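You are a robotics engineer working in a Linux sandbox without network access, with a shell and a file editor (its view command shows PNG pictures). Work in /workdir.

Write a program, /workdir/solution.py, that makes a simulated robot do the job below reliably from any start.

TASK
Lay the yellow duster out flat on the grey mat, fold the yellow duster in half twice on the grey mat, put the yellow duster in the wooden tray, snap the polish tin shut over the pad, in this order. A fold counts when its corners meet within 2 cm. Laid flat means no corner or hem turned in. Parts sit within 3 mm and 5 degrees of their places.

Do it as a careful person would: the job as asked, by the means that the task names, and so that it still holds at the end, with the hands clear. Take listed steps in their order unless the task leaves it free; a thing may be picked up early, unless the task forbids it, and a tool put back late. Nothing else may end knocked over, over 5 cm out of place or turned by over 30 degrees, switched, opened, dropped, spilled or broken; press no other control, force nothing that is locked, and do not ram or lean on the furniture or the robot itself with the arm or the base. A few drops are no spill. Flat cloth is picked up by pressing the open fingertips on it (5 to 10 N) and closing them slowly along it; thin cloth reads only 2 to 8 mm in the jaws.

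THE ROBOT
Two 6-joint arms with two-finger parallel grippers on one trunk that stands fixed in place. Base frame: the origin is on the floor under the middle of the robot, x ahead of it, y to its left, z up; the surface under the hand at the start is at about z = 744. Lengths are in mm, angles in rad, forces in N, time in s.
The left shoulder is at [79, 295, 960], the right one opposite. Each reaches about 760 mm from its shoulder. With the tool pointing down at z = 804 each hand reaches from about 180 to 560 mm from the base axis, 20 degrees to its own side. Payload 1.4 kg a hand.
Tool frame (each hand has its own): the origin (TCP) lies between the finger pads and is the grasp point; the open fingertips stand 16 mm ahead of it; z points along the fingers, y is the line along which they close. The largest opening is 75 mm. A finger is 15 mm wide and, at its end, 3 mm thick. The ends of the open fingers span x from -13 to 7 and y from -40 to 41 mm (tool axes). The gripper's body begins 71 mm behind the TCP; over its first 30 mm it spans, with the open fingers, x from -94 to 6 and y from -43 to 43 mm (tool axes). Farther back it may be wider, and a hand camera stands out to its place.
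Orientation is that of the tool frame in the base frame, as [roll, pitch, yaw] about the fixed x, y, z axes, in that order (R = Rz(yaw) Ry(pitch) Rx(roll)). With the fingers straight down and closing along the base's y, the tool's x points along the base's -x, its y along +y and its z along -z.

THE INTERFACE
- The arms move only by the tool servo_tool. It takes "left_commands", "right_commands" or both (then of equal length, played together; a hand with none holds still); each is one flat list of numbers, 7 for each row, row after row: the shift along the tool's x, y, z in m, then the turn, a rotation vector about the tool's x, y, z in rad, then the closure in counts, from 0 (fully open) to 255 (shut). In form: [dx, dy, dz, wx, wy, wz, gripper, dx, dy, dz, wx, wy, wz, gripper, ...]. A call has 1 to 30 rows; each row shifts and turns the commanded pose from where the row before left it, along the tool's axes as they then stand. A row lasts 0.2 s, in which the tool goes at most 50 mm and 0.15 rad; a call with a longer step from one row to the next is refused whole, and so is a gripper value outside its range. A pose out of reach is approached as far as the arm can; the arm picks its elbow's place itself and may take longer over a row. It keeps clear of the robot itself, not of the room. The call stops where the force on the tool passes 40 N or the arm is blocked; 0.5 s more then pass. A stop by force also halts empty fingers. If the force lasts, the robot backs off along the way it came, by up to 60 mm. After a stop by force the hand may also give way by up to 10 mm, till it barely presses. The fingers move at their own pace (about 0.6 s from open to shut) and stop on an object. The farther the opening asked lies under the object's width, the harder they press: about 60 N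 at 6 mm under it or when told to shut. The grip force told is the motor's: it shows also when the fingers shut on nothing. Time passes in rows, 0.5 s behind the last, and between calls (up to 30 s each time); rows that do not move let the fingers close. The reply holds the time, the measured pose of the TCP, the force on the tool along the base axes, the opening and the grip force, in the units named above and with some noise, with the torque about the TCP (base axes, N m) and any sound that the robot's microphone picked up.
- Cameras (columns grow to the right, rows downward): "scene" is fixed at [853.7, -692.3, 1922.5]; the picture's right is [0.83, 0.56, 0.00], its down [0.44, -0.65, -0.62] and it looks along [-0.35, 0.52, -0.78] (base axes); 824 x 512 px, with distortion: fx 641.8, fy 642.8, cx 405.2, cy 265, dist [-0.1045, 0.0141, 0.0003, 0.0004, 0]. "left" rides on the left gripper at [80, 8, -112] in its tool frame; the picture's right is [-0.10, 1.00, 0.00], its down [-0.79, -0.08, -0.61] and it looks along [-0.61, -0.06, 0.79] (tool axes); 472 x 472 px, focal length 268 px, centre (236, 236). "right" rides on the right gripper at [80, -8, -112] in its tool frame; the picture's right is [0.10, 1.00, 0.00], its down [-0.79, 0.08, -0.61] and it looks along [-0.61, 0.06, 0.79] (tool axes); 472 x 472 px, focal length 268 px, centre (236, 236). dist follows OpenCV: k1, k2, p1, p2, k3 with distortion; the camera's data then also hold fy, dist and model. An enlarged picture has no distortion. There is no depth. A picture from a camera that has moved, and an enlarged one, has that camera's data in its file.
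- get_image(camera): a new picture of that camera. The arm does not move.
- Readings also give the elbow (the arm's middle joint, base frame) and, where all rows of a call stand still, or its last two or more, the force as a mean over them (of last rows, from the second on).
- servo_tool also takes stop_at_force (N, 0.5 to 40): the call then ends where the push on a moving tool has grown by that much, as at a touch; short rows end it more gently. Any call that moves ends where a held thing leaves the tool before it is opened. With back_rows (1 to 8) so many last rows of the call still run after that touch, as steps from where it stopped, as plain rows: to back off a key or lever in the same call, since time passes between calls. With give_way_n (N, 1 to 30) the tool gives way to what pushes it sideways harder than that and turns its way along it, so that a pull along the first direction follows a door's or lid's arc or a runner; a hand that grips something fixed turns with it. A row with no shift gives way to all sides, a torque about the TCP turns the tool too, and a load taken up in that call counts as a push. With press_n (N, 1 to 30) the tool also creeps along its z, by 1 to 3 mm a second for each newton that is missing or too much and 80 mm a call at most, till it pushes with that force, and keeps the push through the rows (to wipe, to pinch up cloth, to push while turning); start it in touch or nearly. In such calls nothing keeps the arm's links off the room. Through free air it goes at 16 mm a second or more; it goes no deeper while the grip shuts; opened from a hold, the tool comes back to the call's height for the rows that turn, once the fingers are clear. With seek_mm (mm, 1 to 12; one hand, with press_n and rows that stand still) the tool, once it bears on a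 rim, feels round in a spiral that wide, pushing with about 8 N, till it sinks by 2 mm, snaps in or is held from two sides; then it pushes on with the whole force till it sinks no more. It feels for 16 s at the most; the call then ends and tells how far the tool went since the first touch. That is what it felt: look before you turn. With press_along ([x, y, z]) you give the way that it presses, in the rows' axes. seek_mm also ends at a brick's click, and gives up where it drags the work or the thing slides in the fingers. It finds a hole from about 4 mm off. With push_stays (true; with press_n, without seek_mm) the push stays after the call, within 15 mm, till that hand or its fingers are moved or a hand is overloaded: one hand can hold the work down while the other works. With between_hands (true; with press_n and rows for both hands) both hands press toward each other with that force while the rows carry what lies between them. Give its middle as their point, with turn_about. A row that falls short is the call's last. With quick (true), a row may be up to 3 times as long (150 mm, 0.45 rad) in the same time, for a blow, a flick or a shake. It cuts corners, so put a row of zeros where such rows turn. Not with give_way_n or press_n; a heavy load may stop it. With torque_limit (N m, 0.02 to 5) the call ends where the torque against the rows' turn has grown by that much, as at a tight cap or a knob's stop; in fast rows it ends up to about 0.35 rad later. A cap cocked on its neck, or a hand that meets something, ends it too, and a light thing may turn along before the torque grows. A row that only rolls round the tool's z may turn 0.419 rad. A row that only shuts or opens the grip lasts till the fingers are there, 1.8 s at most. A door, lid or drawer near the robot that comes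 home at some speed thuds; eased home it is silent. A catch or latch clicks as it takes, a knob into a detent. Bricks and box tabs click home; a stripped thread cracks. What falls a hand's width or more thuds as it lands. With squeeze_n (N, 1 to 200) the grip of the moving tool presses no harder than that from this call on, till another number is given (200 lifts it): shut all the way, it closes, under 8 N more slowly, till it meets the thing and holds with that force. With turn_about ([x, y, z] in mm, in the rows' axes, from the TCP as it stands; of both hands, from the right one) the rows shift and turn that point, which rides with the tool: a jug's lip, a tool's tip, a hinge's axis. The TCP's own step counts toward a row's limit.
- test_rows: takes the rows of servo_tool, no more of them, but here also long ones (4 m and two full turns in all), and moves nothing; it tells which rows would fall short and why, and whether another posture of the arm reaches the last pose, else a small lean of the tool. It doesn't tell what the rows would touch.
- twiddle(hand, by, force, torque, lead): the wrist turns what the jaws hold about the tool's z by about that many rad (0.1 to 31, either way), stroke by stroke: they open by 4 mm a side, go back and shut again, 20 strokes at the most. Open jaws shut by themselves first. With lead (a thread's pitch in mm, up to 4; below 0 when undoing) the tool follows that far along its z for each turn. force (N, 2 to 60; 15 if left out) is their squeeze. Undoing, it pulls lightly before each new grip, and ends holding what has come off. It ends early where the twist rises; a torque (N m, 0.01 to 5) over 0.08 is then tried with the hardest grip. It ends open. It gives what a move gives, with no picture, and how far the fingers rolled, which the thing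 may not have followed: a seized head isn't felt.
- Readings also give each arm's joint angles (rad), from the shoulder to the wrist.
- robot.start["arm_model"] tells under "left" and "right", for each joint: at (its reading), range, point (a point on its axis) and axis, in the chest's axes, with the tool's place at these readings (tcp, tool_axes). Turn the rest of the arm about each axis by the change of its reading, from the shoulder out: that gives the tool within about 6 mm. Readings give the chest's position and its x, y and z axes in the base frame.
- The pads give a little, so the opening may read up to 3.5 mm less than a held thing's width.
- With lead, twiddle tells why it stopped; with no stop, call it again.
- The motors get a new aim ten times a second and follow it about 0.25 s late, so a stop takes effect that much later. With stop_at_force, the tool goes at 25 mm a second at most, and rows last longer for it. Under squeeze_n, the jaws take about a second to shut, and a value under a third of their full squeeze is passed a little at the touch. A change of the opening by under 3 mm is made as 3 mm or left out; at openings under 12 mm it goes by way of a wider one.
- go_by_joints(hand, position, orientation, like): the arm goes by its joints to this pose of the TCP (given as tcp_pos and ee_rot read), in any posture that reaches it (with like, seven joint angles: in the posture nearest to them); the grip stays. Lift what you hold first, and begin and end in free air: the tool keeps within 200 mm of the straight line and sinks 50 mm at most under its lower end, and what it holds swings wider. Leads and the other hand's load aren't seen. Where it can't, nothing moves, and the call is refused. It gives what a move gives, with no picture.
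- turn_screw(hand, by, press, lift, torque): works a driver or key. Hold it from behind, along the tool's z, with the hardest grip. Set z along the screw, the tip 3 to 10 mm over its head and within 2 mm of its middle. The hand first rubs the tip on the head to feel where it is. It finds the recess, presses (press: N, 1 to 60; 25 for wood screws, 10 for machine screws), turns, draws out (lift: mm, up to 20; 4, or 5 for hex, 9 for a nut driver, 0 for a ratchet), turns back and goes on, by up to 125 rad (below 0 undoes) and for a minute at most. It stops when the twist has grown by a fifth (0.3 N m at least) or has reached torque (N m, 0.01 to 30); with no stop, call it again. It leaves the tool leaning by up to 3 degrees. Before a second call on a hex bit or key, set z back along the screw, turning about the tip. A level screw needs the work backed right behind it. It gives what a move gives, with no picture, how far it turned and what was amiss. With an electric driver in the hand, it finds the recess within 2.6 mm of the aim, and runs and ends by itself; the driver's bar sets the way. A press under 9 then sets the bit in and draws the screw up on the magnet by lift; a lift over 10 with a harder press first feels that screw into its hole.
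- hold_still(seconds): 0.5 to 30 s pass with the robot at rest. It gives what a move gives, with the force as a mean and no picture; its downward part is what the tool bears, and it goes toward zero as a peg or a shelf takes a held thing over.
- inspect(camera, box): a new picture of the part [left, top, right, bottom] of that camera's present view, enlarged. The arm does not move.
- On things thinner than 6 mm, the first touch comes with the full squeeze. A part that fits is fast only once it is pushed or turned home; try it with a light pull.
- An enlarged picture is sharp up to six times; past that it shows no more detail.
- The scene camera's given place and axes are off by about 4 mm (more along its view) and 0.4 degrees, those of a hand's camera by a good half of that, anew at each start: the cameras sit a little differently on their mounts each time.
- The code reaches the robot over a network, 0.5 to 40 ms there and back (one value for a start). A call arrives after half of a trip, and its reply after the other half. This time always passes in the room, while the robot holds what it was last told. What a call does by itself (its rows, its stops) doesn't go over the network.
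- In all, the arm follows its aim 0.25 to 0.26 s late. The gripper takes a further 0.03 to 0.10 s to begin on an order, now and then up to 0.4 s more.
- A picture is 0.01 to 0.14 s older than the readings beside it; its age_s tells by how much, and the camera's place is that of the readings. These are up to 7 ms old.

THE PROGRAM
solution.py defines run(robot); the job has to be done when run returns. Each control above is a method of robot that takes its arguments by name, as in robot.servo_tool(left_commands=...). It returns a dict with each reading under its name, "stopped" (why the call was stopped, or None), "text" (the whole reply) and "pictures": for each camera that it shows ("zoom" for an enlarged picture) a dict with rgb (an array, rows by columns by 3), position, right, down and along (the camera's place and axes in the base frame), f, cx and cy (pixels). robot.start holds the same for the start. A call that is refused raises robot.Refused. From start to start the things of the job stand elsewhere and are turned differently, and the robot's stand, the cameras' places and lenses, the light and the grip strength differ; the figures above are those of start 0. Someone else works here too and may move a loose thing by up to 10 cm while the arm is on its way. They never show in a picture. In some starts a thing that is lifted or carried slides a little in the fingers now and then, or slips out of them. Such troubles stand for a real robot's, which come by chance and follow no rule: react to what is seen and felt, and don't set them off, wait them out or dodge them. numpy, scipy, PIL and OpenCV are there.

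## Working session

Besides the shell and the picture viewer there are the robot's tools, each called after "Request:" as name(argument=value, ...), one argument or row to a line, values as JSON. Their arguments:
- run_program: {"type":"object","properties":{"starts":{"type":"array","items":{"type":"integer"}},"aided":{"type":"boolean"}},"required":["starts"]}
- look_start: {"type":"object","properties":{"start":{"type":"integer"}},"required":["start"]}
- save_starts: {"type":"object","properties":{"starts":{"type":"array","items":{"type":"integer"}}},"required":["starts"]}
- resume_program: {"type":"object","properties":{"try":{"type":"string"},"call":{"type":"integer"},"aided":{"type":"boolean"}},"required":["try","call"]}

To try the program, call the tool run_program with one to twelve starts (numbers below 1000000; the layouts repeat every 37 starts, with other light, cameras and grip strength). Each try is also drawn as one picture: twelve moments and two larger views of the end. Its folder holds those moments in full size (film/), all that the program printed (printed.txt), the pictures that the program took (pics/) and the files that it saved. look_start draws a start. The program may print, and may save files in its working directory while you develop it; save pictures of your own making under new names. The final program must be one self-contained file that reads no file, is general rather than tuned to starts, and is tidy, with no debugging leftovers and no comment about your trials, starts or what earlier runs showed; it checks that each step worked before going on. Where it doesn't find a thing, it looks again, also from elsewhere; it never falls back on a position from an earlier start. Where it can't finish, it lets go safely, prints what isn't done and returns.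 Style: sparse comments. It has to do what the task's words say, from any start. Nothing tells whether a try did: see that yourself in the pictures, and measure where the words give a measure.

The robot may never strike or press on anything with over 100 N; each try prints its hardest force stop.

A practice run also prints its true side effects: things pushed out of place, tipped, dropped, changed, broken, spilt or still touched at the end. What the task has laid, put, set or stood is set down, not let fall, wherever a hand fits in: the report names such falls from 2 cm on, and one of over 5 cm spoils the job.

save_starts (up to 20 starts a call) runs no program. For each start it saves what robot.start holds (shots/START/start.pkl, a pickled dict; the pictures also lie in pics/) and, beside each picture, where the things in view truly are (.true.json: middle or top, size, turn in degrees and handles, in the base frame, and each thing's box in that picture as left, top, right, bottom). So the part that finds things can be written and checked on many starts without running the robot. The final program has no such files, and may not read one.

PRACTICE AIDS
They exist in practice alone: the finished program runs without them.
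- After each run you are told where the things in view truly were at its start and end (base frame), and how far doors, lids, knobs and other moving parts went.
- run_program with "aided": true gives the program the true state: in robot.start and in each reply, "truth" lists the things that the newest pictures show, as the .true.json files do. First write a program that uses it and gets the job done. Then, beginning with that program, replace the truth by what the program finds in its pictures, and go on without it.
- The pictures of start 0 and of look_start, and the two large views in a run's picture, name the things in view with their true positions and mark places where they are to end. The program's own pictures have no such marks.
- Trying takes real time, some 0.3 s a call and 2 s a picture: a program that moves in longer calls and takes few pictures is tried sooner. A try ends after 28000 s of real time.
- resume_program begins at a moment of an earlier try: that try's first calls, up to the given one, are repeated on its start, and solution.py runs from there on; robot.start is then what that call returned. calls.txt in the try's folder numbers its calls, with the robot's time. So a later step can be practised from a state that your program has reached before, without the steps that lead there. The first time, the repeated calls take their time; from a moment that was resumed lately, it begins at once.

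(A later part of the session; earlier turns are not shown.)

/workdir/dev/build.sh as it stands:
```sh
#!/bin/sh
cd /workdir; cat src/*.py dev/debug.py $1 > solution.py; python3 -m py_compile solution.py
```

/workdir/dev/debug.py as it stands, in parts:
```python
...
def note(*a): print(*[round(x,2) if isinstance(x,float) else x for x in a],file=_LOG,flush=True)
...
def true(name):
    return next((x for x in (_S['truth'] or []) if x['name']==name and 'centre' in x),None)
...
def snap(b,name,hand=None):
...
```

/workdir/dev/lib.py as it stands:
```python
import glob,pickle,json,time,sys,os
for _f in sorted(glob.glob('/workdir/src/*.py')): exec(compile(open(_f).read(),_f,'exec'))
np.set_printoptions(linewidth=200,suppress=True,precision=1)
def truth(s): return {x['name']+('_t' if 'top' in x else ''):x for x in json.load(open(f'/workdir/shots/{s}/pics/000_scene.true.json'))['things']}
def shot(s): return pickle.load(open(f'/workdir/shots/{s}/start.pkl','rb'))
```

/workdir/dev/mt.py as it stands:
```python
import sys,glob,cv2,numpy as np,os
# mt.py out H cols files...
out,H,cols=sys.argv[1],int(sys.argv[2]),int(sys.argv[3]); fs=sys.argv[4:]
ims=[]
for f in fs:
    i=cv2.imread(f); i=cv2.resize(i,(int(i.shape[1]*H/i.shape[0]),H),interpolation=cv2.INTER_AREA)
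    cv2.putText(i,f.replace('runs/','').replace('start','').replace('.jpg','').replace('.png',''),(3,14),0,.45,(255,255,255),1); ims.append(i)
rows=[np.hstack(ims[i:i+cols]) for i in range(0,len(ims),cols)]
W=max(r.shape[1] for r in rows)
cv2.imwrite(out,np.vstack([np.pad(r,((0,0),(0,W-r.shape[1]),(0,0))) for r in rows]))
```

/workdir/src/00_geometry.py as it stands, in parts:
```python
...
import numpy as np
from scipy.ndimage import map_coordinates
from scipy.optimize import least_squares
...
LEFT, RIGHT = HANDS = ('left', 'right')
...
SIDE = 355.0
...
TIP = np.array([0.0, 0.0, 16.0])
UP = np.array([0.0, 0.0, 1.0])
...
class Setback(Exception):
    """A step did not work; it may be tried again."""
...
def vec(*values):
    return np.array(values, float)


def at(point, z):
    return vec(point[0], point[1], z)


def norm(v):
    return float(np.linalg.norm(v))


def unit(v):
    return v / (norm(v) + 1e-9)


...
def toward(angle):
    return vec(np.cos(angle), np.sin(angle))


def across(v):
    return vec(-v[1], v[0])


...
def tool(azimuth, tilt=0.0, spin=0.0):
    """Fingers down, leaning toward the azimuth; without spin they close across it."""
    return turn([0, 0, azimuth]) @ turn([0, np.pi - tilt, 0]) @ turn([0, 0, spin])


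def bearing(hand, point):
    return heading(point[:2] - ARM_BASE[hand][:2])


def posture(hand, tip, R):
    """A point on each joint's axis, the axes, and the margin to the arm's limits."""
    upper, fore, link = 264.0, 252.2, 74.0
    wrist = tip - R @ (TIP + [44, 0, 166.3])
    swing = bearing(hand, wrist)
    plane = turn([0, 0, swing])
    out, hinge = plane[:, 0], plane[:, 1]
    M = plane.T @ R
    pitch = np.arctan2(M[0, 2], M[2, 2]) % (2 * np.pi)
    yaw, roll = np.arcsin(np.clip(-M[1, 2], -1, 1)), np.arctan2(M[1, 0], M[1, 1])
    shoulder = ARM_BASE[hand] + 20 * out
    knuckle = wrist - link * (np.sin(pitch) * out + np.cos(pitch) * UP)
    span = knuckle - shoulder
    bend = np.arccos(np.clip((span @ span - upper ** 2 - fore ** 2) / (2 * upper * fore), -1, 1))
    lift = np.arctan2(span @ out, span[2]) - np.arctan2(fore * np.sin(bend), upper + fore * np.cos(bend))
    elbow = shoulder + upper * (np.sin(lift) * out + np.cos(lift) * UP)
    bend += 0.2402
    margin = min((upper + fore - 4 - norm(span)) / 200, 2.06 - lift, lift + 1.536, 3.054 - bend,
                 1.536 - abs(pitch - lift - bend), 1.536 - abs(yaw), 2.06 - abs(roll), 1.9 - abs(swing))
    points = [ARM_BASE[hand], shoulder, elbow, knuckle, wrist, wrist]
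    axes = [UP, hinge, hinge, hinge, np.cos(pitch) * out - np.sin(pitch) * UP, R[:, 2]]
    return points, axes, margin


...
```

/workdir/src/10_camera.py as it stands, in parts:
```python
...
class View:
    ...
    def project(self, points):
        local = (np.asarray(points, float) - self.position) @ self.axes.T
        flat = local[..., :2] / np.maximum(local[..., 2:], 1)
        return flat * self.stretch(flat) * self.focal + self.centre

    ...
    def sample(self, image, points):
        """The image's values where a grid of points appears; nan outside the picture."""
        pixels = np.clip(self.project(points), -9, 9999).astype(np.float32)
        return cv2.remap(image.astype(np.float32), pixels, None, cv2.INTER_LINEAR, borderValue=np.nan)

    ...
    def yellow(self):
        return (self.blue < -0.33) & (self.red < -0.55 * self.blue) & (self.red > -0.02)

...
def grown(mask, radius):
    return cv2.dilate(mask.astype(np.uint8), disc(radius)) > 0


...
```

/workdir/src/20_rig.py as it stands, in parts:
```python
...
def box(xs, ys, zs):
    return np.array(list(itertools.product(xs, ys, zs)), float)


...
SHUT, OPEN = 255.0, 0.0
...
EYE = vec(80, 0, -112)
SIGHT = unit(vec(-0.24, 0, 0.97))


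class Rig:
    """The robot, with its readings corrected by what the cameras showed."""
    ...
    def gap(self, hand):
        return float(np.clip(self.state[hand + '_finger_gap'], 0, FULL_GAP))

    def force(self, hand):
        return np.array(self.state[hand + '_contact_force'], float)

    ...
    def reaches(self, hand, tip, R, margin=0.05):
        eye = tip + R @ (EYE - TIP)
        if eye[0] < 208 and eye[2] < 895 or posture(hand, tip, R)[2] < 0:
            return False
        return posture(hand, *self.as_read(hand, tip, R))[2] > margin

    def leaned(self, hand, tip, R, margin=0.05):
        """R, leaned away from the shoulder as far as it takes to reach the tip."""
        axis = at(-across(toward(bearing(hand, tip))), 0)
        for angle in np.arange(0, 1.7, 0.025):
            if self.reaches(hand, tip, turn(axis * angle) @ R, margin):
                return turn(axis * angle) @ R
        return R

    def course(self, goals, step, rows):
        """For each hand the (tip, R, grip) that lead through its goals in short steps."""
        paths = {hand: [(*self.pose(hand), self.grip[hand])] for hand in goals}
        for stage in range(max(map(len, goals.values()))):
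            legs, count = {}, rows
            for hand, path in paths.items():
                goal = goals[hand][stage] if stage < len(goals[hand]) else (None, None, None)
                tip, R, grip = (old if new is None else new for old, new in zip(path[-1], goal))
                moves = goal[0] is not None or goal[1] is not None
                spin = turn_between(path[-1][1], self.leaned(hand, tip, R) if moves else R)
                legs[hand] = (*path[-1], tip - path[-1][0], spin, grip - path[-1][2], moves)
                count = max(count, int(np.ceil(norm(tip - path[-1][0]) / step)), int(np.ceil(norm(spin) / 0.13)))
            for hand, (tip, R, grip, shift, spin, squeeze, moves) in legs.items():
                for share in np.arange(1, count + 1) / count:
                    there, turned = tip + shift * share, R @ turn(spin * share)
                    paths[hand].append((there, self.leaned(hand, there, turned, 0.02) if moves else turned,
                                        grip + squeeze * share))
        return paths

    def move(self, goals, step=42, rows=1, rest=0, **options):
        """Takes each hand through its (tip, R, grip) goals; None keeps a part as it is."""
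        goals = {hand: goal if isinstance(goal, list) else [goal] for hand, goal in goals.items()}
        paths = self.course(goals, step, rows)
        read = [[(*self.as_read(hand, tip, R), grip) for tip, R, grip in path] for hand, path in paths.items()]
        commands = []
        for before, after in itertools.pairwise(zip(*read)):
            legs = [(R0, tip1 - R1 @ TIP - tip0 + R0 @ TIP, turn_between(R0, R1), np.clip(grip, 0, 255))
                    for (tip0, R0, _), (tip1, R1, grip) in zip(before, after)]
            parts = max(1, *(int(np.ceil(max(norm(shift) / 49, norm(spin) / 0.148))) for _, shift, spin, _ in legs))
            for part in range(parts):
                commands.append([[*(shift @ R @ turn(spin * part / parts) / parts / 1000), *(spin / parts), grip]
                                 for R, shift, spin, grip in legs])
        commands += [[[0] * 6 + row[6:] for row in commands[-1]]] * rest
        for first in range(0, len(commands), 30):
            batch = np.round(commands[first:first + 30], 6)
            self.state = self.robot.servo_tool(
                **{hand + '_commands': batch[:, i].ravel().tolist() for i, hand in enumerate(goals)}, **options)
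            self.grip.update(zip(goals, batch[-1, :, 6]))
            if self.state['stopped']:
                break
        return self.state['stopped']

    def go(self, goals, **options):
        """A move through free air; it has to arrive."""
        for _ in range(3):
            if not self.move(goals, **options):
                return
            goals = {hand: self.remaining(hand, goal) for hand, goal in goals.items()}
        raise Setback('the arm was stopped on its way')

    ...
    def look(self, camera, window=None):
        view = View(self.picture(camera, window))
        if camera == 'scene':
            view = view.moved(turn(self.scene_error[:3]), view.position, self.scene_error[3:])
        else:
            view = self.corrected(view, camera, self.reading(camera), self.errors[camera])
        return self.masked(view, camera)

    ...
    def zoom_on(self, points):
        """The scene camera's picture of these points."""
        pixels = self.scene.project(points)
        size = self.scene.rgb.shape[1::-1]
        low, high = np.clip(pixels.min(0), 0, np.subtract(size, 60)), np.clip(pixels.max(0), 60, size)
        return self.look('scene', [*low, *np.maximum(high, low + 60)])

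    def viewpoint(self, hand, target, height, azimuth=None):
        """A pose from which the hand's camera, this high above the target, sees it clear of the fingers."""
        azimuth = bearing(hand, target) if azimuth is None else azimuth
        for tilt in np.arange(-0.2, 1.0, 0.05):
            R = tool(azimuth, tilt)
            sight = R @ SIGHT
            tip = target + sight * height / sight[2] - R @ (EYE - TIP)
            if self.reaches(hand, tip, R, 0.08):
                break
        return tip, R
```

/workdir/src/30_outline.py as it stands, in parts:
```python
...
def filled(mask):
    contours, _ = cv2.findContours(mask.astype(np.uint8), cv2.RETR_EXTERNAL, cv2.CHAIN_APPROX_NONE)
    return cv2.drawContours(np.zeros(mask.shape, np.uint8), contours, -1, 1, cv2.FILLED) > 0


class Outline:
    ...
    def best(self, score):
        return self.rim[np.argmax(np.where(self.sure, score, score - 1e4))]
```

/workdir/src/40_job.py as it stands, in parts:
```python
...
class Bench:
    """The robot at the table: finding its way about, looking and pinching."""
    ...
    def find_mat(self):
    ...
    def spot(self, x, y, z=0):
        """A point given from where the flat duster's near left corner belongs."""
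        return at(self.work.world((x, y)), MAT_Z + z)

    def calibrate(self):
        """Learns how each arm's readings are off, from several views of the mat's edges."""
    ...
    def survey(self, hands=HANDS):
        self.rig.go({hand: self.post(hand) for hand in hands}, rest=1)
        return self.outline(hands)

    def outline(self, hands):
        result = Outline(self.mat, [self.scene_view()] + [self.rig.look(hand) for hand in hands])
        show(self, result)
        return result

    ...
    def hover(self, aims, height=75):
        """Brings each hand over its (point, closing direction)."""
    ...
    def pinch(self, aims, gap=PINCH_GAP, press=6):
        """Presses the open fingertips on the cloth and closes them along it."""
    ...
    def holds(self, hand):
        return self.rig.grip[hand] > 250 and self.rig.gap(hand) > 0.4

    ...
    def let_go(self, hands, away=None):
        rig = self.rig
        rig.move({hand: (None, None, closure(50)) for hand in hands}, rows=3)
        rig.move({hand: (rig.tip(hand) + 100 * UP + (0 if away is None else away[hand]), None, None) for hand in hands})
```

View /workdir/view/a.jpg

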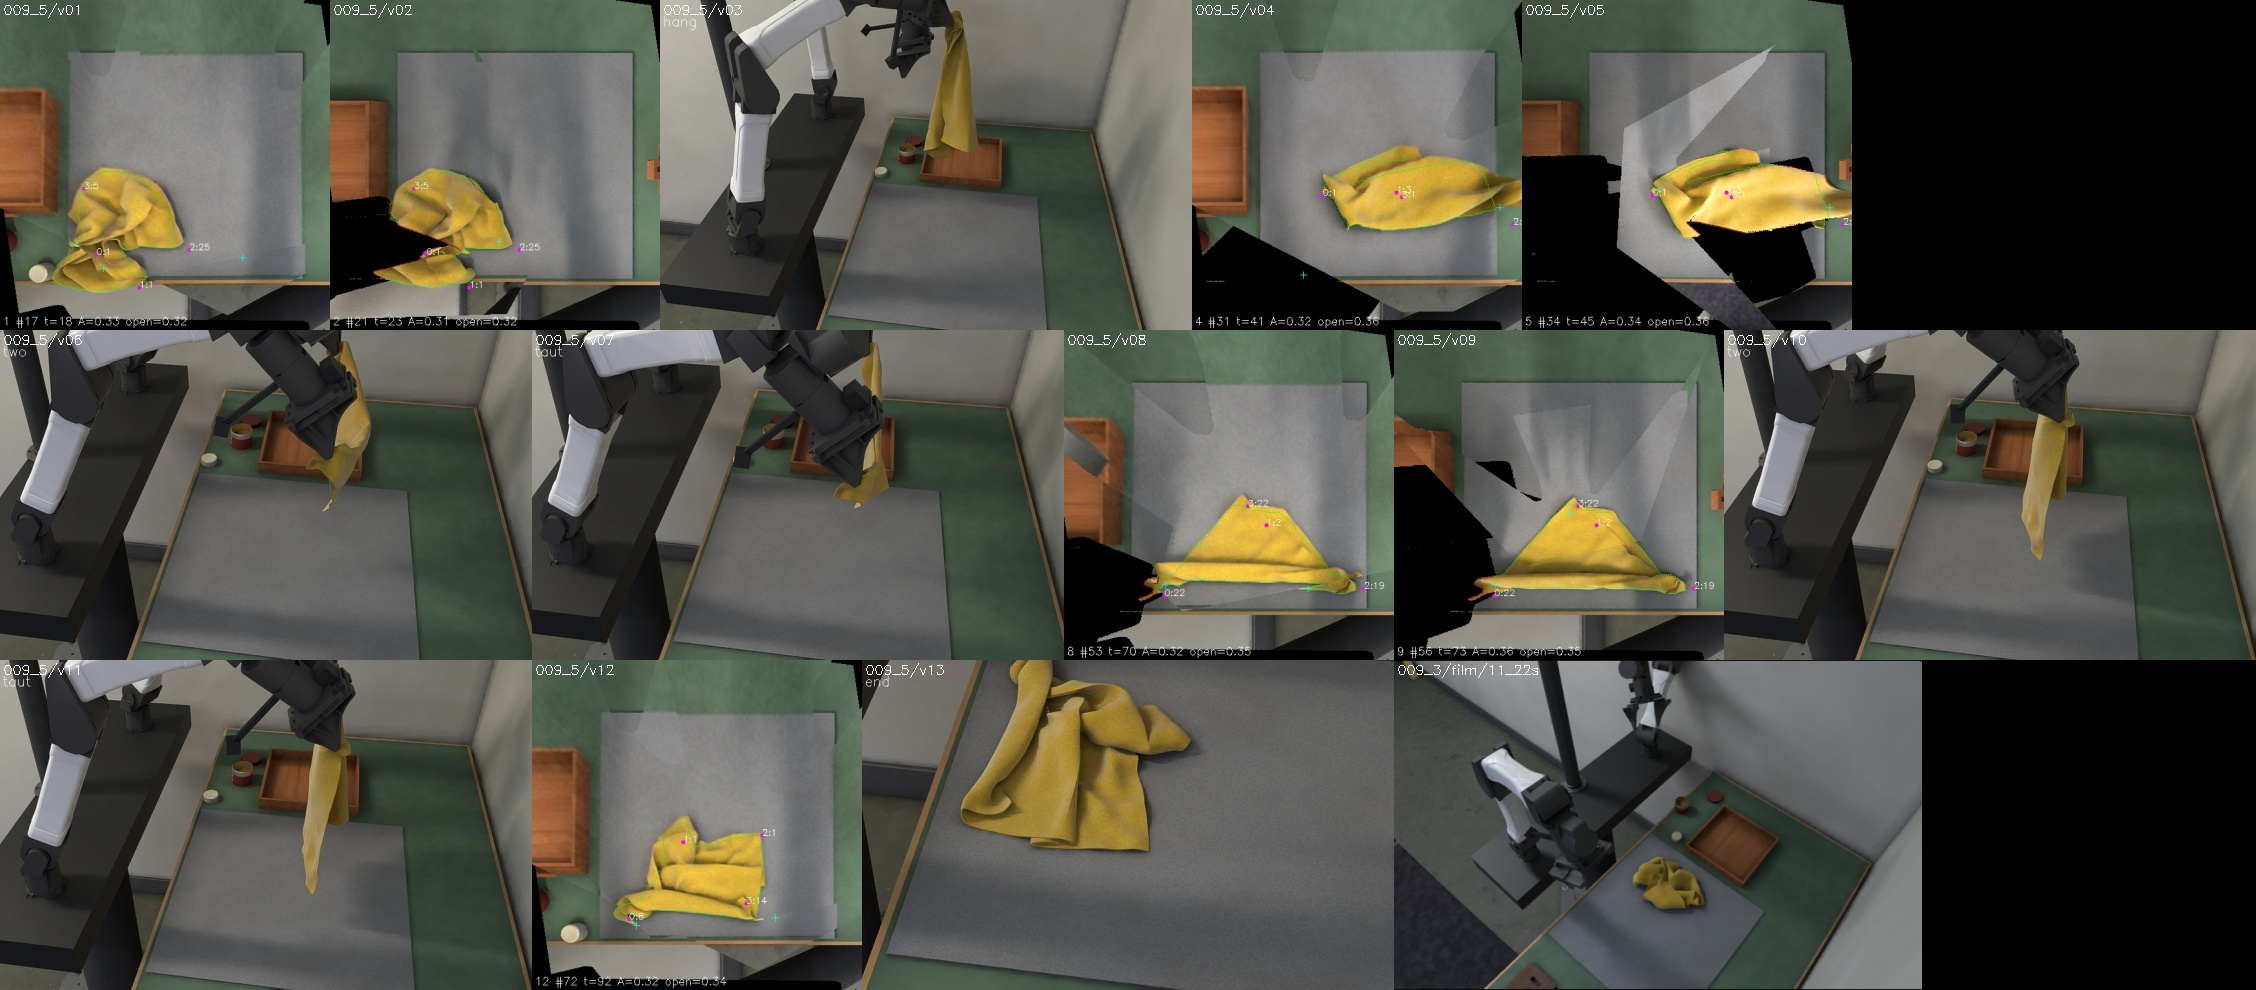

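```bash
cd /workdir && python3 - <<'EOF'
s=open('src/20_rig.py').read()
i=s.index('    def viewpoint')
s=s[:i]+'''    def viewpoint(self, hand, target, height, azimuth):
        """A pose from which the hand's camera, about this high above the target, sees it clear of the fingers."""
        options = itertools.product(np.arange(-0.2, 0.9, 0.05), (0.25, 0.15, 0.05), (1, 0.9, 0.8, 0.7))
        for tilt, ahead, scale in sorted(options, key=lambda o: abs(o[0] + 0.1) - 2 * o[1] - 2 * o[2]):
            R, sight = tool(azimuth, tilt), tool(azimuth, tilt + ahead)[:, 2]
            tip = target + sight * scale * height / sight[2] - R @ (EYE - TIP)
            if self.reaches(hand, tip, R, 0.08):
                return tip, R
        raise Setback('the arm cannot look there')


'''
s=s.replace("SIGHT = unit(vec(-0.24, 0, 0.97))\n","")
s=s.replace("""        read = [[""","""        for hand, path in paths.items():
            if min(posture(hand, tip, R)[2] for tip, R, _ in path) < -0.2:
                raise Setback(f'the way is out of the {hand} arm\\'s reach')
        read = [[""")
open('src/20_rig.py','w').write(s)
s=open('src/00_geometry.py').read()
s=s.replace("2.06 - abs(roll), 1.9 - abs(swing))","2.06 - abs(roll), 1.45 - abs(swing),\n                 (norm((wrist - shoulder)[:2]) - 70) / 100)")
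open('src/00_geometry.py','w').write(s)
EOF
cat > dev/t5.py <<'EOF'
exec(open('/workdir/dev/lib.py').read())
class R0: pass
rb=R0(); rb.start=shot(0); rig=Rig(rb)
def rng(h,tip,az):
    T=[t for t in np.arange(0,2.4,.05) if rig.reaches(h,tip,tool(az,t),.08)]
    return (round(np.degrees(T[0])),round(np.degrees(T[-1]))) if T else None
for H in ((440,0),(480,0),(520,0)):
    print(H,'holder',[(z,rng(RIGHT,at(H,z),bearing(RIGHT,vec(*H)))) for z in (1250,1300,1350,1400,1450)])
    for az in (-80,-65,-50,-35,-20):
        a=np.radians(az); print('   az',az,[(back,rng(LEFT,at(vec(*H)-back*toward(a),900),a)) for back in (-60,0,60,120,180)])
EOF
python3 dev/t5.py
```

```text
(440, 0) holder [(1250, (69, 132)), (1300, (77, 135)), (1350, (89, 135)), (1400, (97, 135)), (1450, (109, 135))]
   az -80 [(-60, (26, 92)), (0, (14, 92)), (60, (0, 89)), (120, (0, 89)), (180, (0, 83))]
   az -65 [(-60, (26, 92)), (0, (14, 89)), (60, (0, 86)), (120, (0, 86)), (180, (0, 86))]
   az -50 [(-60, (26, 92)), (0, (14, 86)), (60, (0, 83)), (120, (0, 83)), (180, (0, 69))]
   az -35 [(-60, (26, 92)), (0, (14, 86)), (60, (0, 83)), (120, (0, 77)), (180, (0, 57))]
   az -20 [(-60, (26, 92)), (0, (14, 89)), (60, (0, 86)), (120, (0, 57)), (180, (0, 57))]
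(480, 0) holder [(1250, (72, 132)), (1300, (80, 135)), (1350, (92, 135)), (1400, (103, 135)), (1450, (115, 135))]
   az -80 [(-60, (34, 95)), (0, (23, 92)), (60, (11, 92)), (120, (0, 89)), (180, (0, 83))]
   az -65 [(-60, (34, 95)), (0, (23, 92)), (60, (9, 89)), (120, (0, 86)), (180, (0, 86))]
   az -50 [(-60, (32, 95)), (0, (20, 89)), (60, (9, 86)), (120, (0, 83)), (180, (0, 80))]
   az -35 [(-60, (32, 95)), (0, (20, 89)), (60, (6, 86)), (120, (0, 83)), (180, (0, 72))]
   az -20 [(-60, (32, 95)), (0, (20, 89)), (60, (9, 86)), (120, (0, 83)), (180, (0, 57))]
(520, 0) holder [(1250, (77, 132)), (1300, (86, 135)), (1350, (95, 135)), (1400, (106, 135)), (1450, (120, 135))]
   az -80 [(-60, (46, 97)), (0, (34, 95)), (60, (23, 92)), (120, (11, 92)), (180, (0, 83))]
   az -65 [(-60, (40, 97)), (0, (29, 95)), (60, (17, 92)), (120, (6, 89)), (180, (0, 89))]
   az -50 [(-60, (40, 97)), (0, (29, 92)), (60, (14, 89)), (120, (3, 86)), (180, (0, 83))]
   az -35 [(-60, (40, 97)), (0, (26, 92)), (60, (14, 86)), (120, (0, 83)), (180, (0, 80))]
   az -20 [(-60, (40, 97)), (0, (29, 92)), (60, (14, 89)), (120, (0, 86)), (180, (0, 83))]
```

```bash
cd /workdir && python3 - <<'EOF'
s=open('src/00_geometry.py').read()
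s=s.replace("from scipy.ndimage import map_coordinates","from scipy.ndimage import label, map_coordinates")
open('src/00_geometry.py','w').write(s)
s=open('src/30_outline.py').read()
s+='''def lowest_point(views, top):
    """The lowest point of the duster that hangs from top, carved out of space by the views."""
    ticks = np.arange(-160, 161, 4.0)
    space = np.stack(np.meshgrid(top[0] + ticks, top[1] + ticks, np.arange(790, top[2], 4), indexing='ij'), -1)
    flat = space.reshape(len(ticks) ** 2, -1, 3)
    votes, empty = np.zeros(flat.shape[:2], int), np.zeros(flat.shape[:2], bool)
    for view in views:
        cloth = filled(view.yellow())
        votes += view.sample(grown(cloth, 1), flat) > 0.5
        empty |= view.sample(~grown(cloth, 1 + view.focal[0] / 200) & ~view.hidden, flat) > 0.5
    parts, count = label(((votes >= min(len(views), 2)) & ~empty).reshape(space.shape[:3]), np.ones((3, 3, 3)))
    sizes = np.bincount(parts.ravel())[1:]
    if not count or sizes.max() < 200:
        raise Setback('the hanging duster is not in sight')
    body = space[parts == 1 + sizes.argmax()]
    low = body[body[:, 2] < body[:, 2].min() + 7]
    tip = low[np.argmin(np.linalg.norm(low - np.median(low, 0), axis=1))]
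    near = body[np.linalg.norm(body - tip, axis=1) < 40]
    return at(tip, body[:, 2].min() + 3), unit(near.mean(0) - tip)


'''
open('src/30_outline.py','w').write(s)
s=open('src/40_job.py').read()
s+='''    def raised(self, hand, point):
        return point, self.rig.leaned(hand, point, tool(bearing(hand, point), 0.5)), None

    def take_lowest(self, holder, taker):
        """Lets the duster hang from one hand and takes its lowest corner with the other; returns the length between."""
        rig = self.rig
        sign = 1 if taker == LEFT else -1
        place, level = vec(465, -sign * 10), 890

        def lookout(azimuth, back):
            return at(place - back * toward(-sign * azimuth), level + 15), tool(-sign * azimuth, 1.28), OPEN

        def hanging():
            top = rig.tip(holder)
            return rig.zoom_on([at(top[:2] + side, z) for side in box((-110, 110), (-110, 110), (0,))[:, :2]
                                for z in (level - 60, top[2] - 150)])

        start = rig.tip(holder)
        rig.go({holder: [(start + 130 * UP, None, None), self.raised(holder, at((start[:2] + place) / 2, 1150)),
                         self.raised(holder, at(place, 1375))]})
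        rig.go({taker: [(at(place + [-60, sign * 230], 1010), tool(-sign * 0.6, 0.6), OPEN), lookout(0.65, 150)]}, rest=2)
        if not self.holds(holder):
            raise Setback('the duster slipped')
        tip, _ = lowest_point([hanging(), rig.look(taker)], rig.tip(holder))
        note('first tip', tip)
        rig.go({holder: self.raised(holder, at(place, min(1385, 1375 + level - tip[2])))}, step=25, rest=4)
        views = [rig.look(taker)]
        rig.go({taker: lookout(1.3, 165)}, step=30, rest=2)
        views += [rig.look(taker), hanging()]
        tip, inward = lowest_point(views, rig.tip(holder))
        length = norm(rig.tip(holder) - tip)
        dump(views, tip, inward, length)
        R = tool(-sign * 1.0, 1.35)
        grasp = tip + 14 * inward + 16 * R[:, 2] + 3 * R[:, 0]
        grasp[2] = max(grasp[2], 865)
        rig.go({taker: [(grasp - 85 * R[:, 2], R, OPEN), (grasp, R, OPEN)]}, step=25)
        snap(self, 'between', taker)
        rig.move({taker: (None, None, SHUT)}, rows=3)
        snap(self, 'shut', taker)
        note('taken, gap', rig.gap(taker), 'length', length)
        return length

    def stretch(self, most, step=12):
        """Moves the right hand away from the left one till the duster is taut between them."""
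        rig = self.rig
        way = unit(rig.tip(RIGHT) - rig.tip(LEFT))
        while norm(rig.tip(RIGHT) - rig.tip(LEFT)) < most - step / 2:
            rig.move({RIGHT: (rig.tip(RIGHT) + step * way, None, None)})
            pull = (rig.force(LEFT) - rig.force(RIGHT)) @ way / 2
            note('stretch', norm(rig.tip(RIGHT) - rig.tip(LEFT)), pull)
            if pull > 3.5:
                break
        return norm(rig.tip(RIGHT) - rig.tip(LEFT))


'''
s=s.replace("hand, (None, None, None)}","XX")
s=s.replace("""(rig.tip(hand) + 100 * UP + (0 if away is None else away[hand]), None, None) for hand in hands})


    def raised""","""(rig.tip(hand) + 100 * UP + (0 if away is None else away[hand]), None, None) for hand in hands})

    def raised""")
open('src/40_job.py','w').write(s)
s=open('dev/debug.py').read()
s+='''def dump(views,tip,*a):
    d=true('yellow duster'); C=np.array(d['own_corners']) if d else np.zeros((0,3)); ims=[]
    for v in views:
        im=v.rgb[...,::-1].copy()
        cv2.drawMarker(im,tuple(int(x) for x in v.project(tip)),(0,0,255),cv2.MARKER_TILTED_CROSS,12,1)
        for i,c in enumerate(C): cv2.putText(im,str(i),tuple(int(x) for x in np.clip(v.project(c),-99,9999)),0,.6,(255,0,255),2)
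        ims.append(cv2.resize(im,(int(im.shape[1]*472/im.shape[0]),472)))
    _S['img']+=1; cv2.imwrite(f"v{_S['img']:02d}.jpg",np.hstack(ims))
    note('TIP',_S['img'],tip,*a,'corners',C.astype(int).tolist(),'err',C[C[:,2].argmin()]-tip if len(C) else '')
'''
open('dev/debug.py','w').write(s)
EOF
cat > dev/x2.py <<'EOF'
def main(robot):
    b=Bench(robot); rig=b.rig; b.find_mat(); b.calibrate(); W=b.work
    o=b.survey()
    def first(o):
        p=o.best(o.rim@unit(-W.y-0.0*W.x)); d=o.inward(p); return p+12*d,across(d)
    for k in range(3):
        rig.go({LEFT:(vec(350,300,1000),tool(0,.2),OPEN)})
        aim=first(o); b.hover({RIGHT:aim}); b.pinch({RIGHT:aim},gap=36)
        if b.holds(RIGHT): break
        b.let_go([RIGHT]); o=b.survey()
    ell=b.take_lowest(RIGHT,LEFT)
    if not b.holds(LEFT): return
    def lay(D,H,xn):
        hi={LEFT:b.spot(300,-10,H),RIGHT:b.spot(300,-10-D+45,H)}
        hi={h:at((min(p[0],640),p[1]),p[2]) for h,p in hi.items()}
        mid={h:(rig.tip(h)+hi[h])/2+(vec(0,60,0) if h==LEFT else vec(0,-60,0))*(abs(rig.tip(LEFT)[2]-rig.tip(RIGHT)[2])>100) for h in HANDS}
        rig.go({h:[(mid[h],None,None),b.raised(h,hi[h])] for h in HANDS})
        D=b.stretch(min(D+40,450))-8; snap(b,'taut')
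        return D
    D=lay(min(ell-30,440),345,0)
    pts=lambda x,z:{LEFT:b.spot(x,-10,z),RIGHT:b.spot(x,-10-D,z)}
    H=min(345,.8*SIDE+10)
    rig.go({h:[(pts(290,H)[h],None,None),(pts(0,H-190)[h],tool(bearing(h,pts(0,0)[h])/2,.3),None),(pts(0,25)[h],tool(bearing(h,pts(0,0)[h])/2,.1),None)] for h in HANDS})
    b.let_go([RIGHT]); o=b.survey([RIGHT])
    def far(o):
        p=o.best(o.rim@W.x); d=o.inward(p); return p+16*d,across(d)
    aim=far(o); b.hover({RIGHT:aim}); aim=far(b.outline([RIGHT])); b.pinch({RIGHT:aim},gap=32)
    if not b.holds(RIGHT): return
    rig.go({h:(rig.tip(h)+100*UP,None,None) for h in HANDS})
    D=lay(310,375,0)
    rig.go({h:[(pts(10,12)[h],tool(bearing(h,pts(0,0)[h])/2,.1),None)] for h in HANDS})
    b.let_go(HANDS); b.survey(); snap(b,'end')
EOF
dev/build.sh dev/x2.py
```

```text
(no output)
```

Request:
run_program(
  starts=[2,3,11,22,0,5],
  aided=true,
)

```text
start 2: the program ran to its end; ended at 45 s after 36 calls; force stops 0; side effects: wax cloth is still touched; picture: runs/010_start2/film.png
truly, at the start (base frame, mm): yellow duster middle [457.0, -2.0, 767.0], its own corners [[429.0, 36.0, 748.0], [360.0, -41.0, 756.0], [452.0, -18.0, 803.0], [579.0, 76.0, 747.0]], 26% lying open; grey mat top [545.0, -125.0, 744.0], turned -90.0 degrees; wooden tray top [560.0, 270.0, 746.0], turned -90.0 degrees; polish tin middle [365.0, 301.0, 763.0], turned 13.0 degrees; round pad middle [383.0, 193.0, 748.0], turned -48.0 degrees; polish tin lid middle [382.0, 429.0, 746.0], turned 132.0 degrees; wooden tray middle [560.0, 270.0, 755.0], turned -90.0 degrees
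truly, at the end (base frame, mm): yellow duster middle [461.0, 10.0, 1080.0], its own corners [[527.0, 43.0, 899.0], [415.0, 13.0, 943.0], [428.0, 30.0, 1239.0], [488.0, -8.0, 998.0]], 10% lying open; grey mat top [545.0, -125.0, 744.0], turned -90.0 degrees; wooden tray top [560.0, 270.0, 746.0], turned -90.0 degrees; polish tin middle [365.0, 301.0, 763.0], turned 13.0 degrees; round pad middle [383.0, 193.0, 748.0], turned -48.0 degrees; polish tin lid middle [382.0, 429.0, 746.0], turned 132.0 degrees; wooden tray middle [560.0, 270.0, 755.0], turned -90.0 degrees

start 3: the program ran to its end; ended at 49 s after 36 calls; force stops 0; side effects: wax cloth is still touched; picture: runs/010_start3/film.png
truly, at the start (base frame, mm): yellow duster middle [429.0, -57.0, 765.0], its own corners [[398.0, -18.0, 746.0], [331.0, -108.0, 746.0], [433.0, -54.0, 776.0], [549.0, -18.0, 746.0]], 25% lying open; grey mat top [495.0, -175.0, 744.0], turned -90.0 degrees; wooden tray top [510.0, 220.0, 746.0], turned -90.0 degrees; polish tin middle [269.0, 237.0, 763.0], turned -148.0 degrees; round pad middle [338.0, 120.0, 748.0], turned 163.0 degrees; polish tin lid middle [333.0, 366.0, 746.0], turned 95.0 degrees; wooden tray middle [510.0, 220.0, 755.0], turned -90.0 degrees
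truly, at the end (base frame, mm): yellow duster middle [462.0, 7.0, 1189.0], its own corners [[395.0, 28.0, 986.0], [440.0, -26.0, 1161.0], [454.0, -3.0, 1388.0], [555.0, -3.0, 1074.0]], 9% lying open; grey mat top [495.0, -175.0, 744.0], turned -90.0 degrees; wooden tray top [510.0, 220.0, 746.0], turned -90.0 degrees; round pad middle [338.0, 120.0, 748.0], turned 163.0 degrees; polish tin lid middle [333.0, 366.0, 746.0], turned 95.0 degrees; wooden tray middle [510.0, 220.0, 755.0], turned -90.0 degrees

start 11: the program ran to its end; ended at 98 s after 70 calls; force stops 0; side effects: wax cloth is still touched; picture: runs/010_start11/film.png
truly, at the start (base frame, mm): yellow duster middle [444.0, 9.0, 766.0], its own corners [[390.0, 36.0, 745.0], [386.0, -88.0, 756.0], [537.0, -45.0, 748.0], [502.0, 141.0, 751.0]], 30% lying open; grey mat top [495.0, -125.0, 744.0], turned -90.0 degrees; wooden tray top [510.0, 270.0, 746.0], turned -90.0 degrees; polish tin middle [335.0, 248.0, 763.0], turned -85.0 degrees; round pad middle [345.0, 169.0, 748.0], turned -10.0 degrees; polish tin lid middle [300.0, 336.0, 746.0], turned 73.0 degrees; wooden tray middle [510.0, 270.0, 755.0], turned -90.0 degrees
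truly, at the end (base frame, mm): yellow duster middle [320.0, -122.0, 759.0], its own corners [[284.0, 34.0, 745.0], [367.0, -54.0, 745.0], [351.0, -318.0, 777.0], [447.0, -171.0, 750.0]], 31% lying open; grey mat top [495.0, -125.0, 744.0], turned -90.0 degrees; polish tin middle [335.0, 248.0, 763.0], turned -85.0 degrees; round pad middle [345.0, 169.0, 748.0], turned -10.0 degrees; wooden tray middle [510.0, 270.0, 755.0], turned -90.0 degrees; left chest side middle [495.0, -505.0, 813.0], turned -90.0 degrees; chest cover board middle [345.0, -565.0, 757.0], turned -90.0 degrees; board holder middle [520.0, -565.0, 751.0], turned -90.0 degrees; chest backboard middle [576.0, -565.0, 789.0], turned -90.0 degrees

start 22: the program ran to its end; ended at 101 s after 71 calls; force stops 0; side effects: none; picture: runs/010_start22/film.png
truly, at the start (base frame, mm): yellow duster middle [405.0, 46.0, 766.0], its own corners [[365.0, 88.0, 745.0], [310.0, -8.0, 748.0], [454.0, 45.0, 778.0], [524.0, 104.0, 745.0]], 25% lying open; grey mat top [495.0, -75.0, 744.0], turned -90.0 degrees; wooden tray top [510.0, 320.0, 746.0], turned -90.0 degrees; polish tin middle [299.0, 344.0, 763.0], turned -150.0 degrees; round pad middle [328.0, 240.0, 748.0], turned -9.0 degrees; polish tin lid middle [304.0, 447.0, 746.0], turned -121.0 degrees; wooden tray middle [510.0, 320.0, 755.0], turned -90.0 degrees
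truly, at the end (base frame, mm): yellow duster middle [332.0, -86.0, 756.0], its own corners [[309.0, 80.0, 749.0], [312.0, -238.0, 762.0], [519.0, -153.0, 745.0], [306.0, -162.0, 745.0]], 39% lying open; grey mat top [495.0, -75.0, 744.0], turned -90.0 degrees; wooden tray top [510.0, 320.0, 746.0], turned -90.0 degrees; polish tin middle [299.0, 344.0, 763.0], turned -150.0 degrees; round pad middle [328.0, 240.0, 748.0], turned -9.0 degrees; polish tin lid middle [304.0, 447.0, 746.0], turned -121.0 degrees; left chest side middle [495.0, -455.0, 813.0], turned -90.0 degrees; chest cover board middle [345.0, -515.0, 757.0], turned -90.0 degrees; chest partition middle [495.0, -515.0, 796.0], turned -90.0 degrees

start 0: the program ran to its end; ended at 41 s after 27 calls; force stops 0; side effects: wax cloth is still touched; picture: runs/010_start0/film.png
truly, at the start (base frame, mm): yellow duster middle [376.0, 24.0, 762.0], its own corners [[350.0, 71.0, 746.0], [274.0, -15.0, 731.0], [392.0, 24.0, 775.0], [497.0, 88.0, 741.0]], 29% lying open; grey mat top [545.0, -175.0, 744.0], turned -90.0 degrees; wooden tray top [560.0, 220.0, 746.0], turned -90.0 degrees; polish tin middle [387.0, 241.0, 763.0], turned -81.0 degrees; round pad middle [351.0, 147.0, 748.0], turned 101.0 degrees; polish tin lid middle [346.0, 335.0, 746.0], turned -28.0 degrees; wooden tray middle [560.0, 220.0, 755.0], turned -90.0 degrees
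truly, at the end (base frame, mm): yellow duster middle [462.0, 9.0, 1271.0], its own corners [[486.0, 103.0, 1102.0], [476.0, 5.0, 1129.0], [390.0, -18.0, 1392.0], [482.0, -36.0, 1200.0]], 11% lying open; grey mat top [545.0, -175.0, 744.0], turned -90.0 degrees; wooden tray top [560.0, 220.0, 746.0], turned -90.0 degrees; polish tin middle [387.0, 241.0, 763.0], turned -81.0 degrees; round pad middle [351.0, 147.0, 748.0], turned 101.0 degrees; polish tin lid middle [346.0, 335.0, 746.0], turned -28.0 degrees; wooden tray middle [560.0, 220.0, 755.0], turned -90.0 degrees
Traceback (most recent call last):
  File "solution.py", line 805, in run
    try: main(Spy(robot))
         ~~~~^^^^^^^^^^^^
  File "solution.py", line 826, in main
    ell=b.take_lowest(RIGHT,LEFT)
  File "solution.py", line 720, in take_lowest
    tip, _ = lowest_point([hanging(), rig.look(taker)], rig.tip(holder))
             ~~~~~~~~~~~~^^^^^^^^^^^^^^^^^^^^^^^^^^^^^^^^^^^^^^^^^^^^^^^
  File "solution.py", line 548, in lowest_point
    raise Setback('the hanging duster is not in sight')
<run_path>.Setback: the hanging duster is not in sight

start 5: the program ran to its end; ended at 78 s after 59 calls; force stops 0; side effects: wax cloth is still touched; picture: runs/010_start5/film.png
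truly, at the start (base frame, mm): yellow duster middle [335.0, 16.0, 763.0], its own corners [[310.0, 67.0, 745.0], [239.0, -24.0, 745.0], [318.0, -130.0, 769.0], [449.0, 93.0, 749.0]], 32% lying open; grey mat top [495.0, -125.0, 744.0], turned -90.0 degrees; wooden tray top [510.0, 270.0, 746.0], turned -90.0 degrees; polish tin middle [334.0, 260.0, 763.0], turned -91.0 degrees; round pad middle [269.0, 171.0, 748.0], turned -172.0 degrees; polish tin lid middle [342.0, 363.0, 746.0], turned -3.0 degrees; wooden tray middle [510.0, 270.0, 755.0], turned -90.0 degrees
truly, at the end (base frame, mm): yellow duster middle [329.0, -142.0, 757.0], its own corners [[269.0, 54.0, 756.0], [334.0, -97.0, 745.0], [331.0, -392.0, 763.0], [484.0, -146.0, 750.0]], 38% lying open; grey mat top [495.0, -125.0, 744.0], turned -90.0 degrees; wooden tray top [510.0, 270.0, 746.0], turned -90.0 degrees; polish tin middle [334.0, 260.0, 763.0], turned -91.0 degrees; wooden tray middle [510.0, 270.0, 755.0], turned -90.0 degrees; left chest side middle [495.0, -505.0, 813.0], turned -90.0 degrees; chest partition middle [495.0, -565.0, 796.0], turned -90.0 degrees; board holder middle [520.0, -565.0, 751.0], turned -90.0 degrees; chest cover board middle [345.0, -565.0, 757.0], turned -90.0 degrees; chest backboard middle [576.0, -565.0, 789.0], turned -90.0 degrees
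```

```bash
cd /workdir; for s in 2 3 11 22 0 5; do echo == $s; grep -E "first tip|TIP|taken|stretch|pinched|reach|stopped" runs/010_start$s/log.txt | cut -c1-220; done;  python3 dev/mt.py view/a.jpg 280 3 runs/010_start{2,3,11,22,5}/v0{2,3,4}.jpg
```

```text
== 2
pinched right [477.5 -82.9 743. ] gap 2.8
first tip [ 427.4   66.  1061. ]
TIP 2 [312.7 132.5 885. ] [ 0.1 -0.2  1. ] 383.2 corners [[528, 43, 899], [415, 12, 944], [429, 30, 1240], [488, -8, 998]] err [215.3 -89.5  14. ]
  #33 servo_tool t=42.9 w=106 10  l[274, 188, 916] F[0, 0, 1] g75.0 left hand out of reach, approached as far as the arm can: row 8 (row 8: joint 3 at its end (1 is at the shoulder); short by 22.0 mm and 0.0 rad)
taken, gap 0.0 length 383.2
== 3
pinched right [ 420.  -135.2  744.9] gap 4.3
first tip [312.3 118.1 933. ]
TIP 2 [305.4 122.3 917. ] [ 0.6 -0.1  0.8] 464.95 corners [[395, 29, 986], [441, -26, 1161], [455, -3, 1388], [555, -3, 1074]] err [ 89.6 -93.3  69. ]
taken, gap 0.0 length 464.95
== 11
  #23 servo_tool t=33.8 w=58 6 {'press_n': 6} r[537, -66, 762] F[1, 0, 4] g0.0 stopped in row 5 (right hand): the held thing left the tool; the commanded pose is now the measured one
pinched right [536.2 -70.4 740.9] gap 0.0
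pinched right [526.7 -86.4 740.1] gap 4.3
first tip [512.2  23.6 957. ]
TIP 3 [510.8  42.5 909. ] [-0.3  0.1  1. ] 407.54 corners [[533, 10, 904], [435, -19, 986], [445, -8, 1336], [435, -58, 1067]] err [ 22.2 -32.5  -5. ]
taken, gap 1.5 length 407.54
stretch 344.68 0.13
stretch 355.79 1.84
stretch 365.67 1.94
stretch 373.97 2.23
stretch 381.67 3.2
stretch 387.95 3.08
stretch 394.16 4.02
pinched right [ 421.9 -169.7  741.9] gap 0.0
== 22
pinched right [455.  -24.2 743.6] gap 6.6
first tip [ 415.7   10.9 1085. ]
TIP 2 [423.1  21.5 889. ] [0.6 0.1 0.8] 298.68 corners [[394, 48, 879], [491, -51, 924], [464, 31, 1241], [518, 7, 1000]] err [-29.1  26.5 -10. ]
taken, gap 1.8 length 298.68
stretch 233.9 -0.0
stretch 245.3 -0.8
stretch 257.34 -0.3
stretch 269.17 -0.21
stretch 279.98 -0.15
stretch 290.44 0.4
stretch 299.33 1.29
stretch 307.21 1.85
pinched right [ 440.9 -103.7  742.5] gap 1.8
stretch 256.68 3.99
== 0
pinched right [426.9 -54.7 743.6] gap 4.0
== 5
pinched right [333.4 -92.  741.7] gap 2.0
first tip [446.  64. 961.]
TIP 2 [490.4  31.7 909. ] [-0.2 -0.   1. ] 401.67 corners [[507, 14, 904], [412, 17, 1055], [448, -26, 1282], [523, -45, 1032]] err [ 16.6 -17.7  -5. ]
taken, gap 2.0 length 401.67
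stretch 334.08 -0.54
stretch 346.76 -0.14
stretch 357.48 -0.29
stretch 368.57 0.56
stretch 378.88 0.24
stretch 387.36 1.71
stretch 400.62 0.01
stretch 412.15 1.05
pinched right [ 469.7 -144.8  739.5] gap 0.0
```

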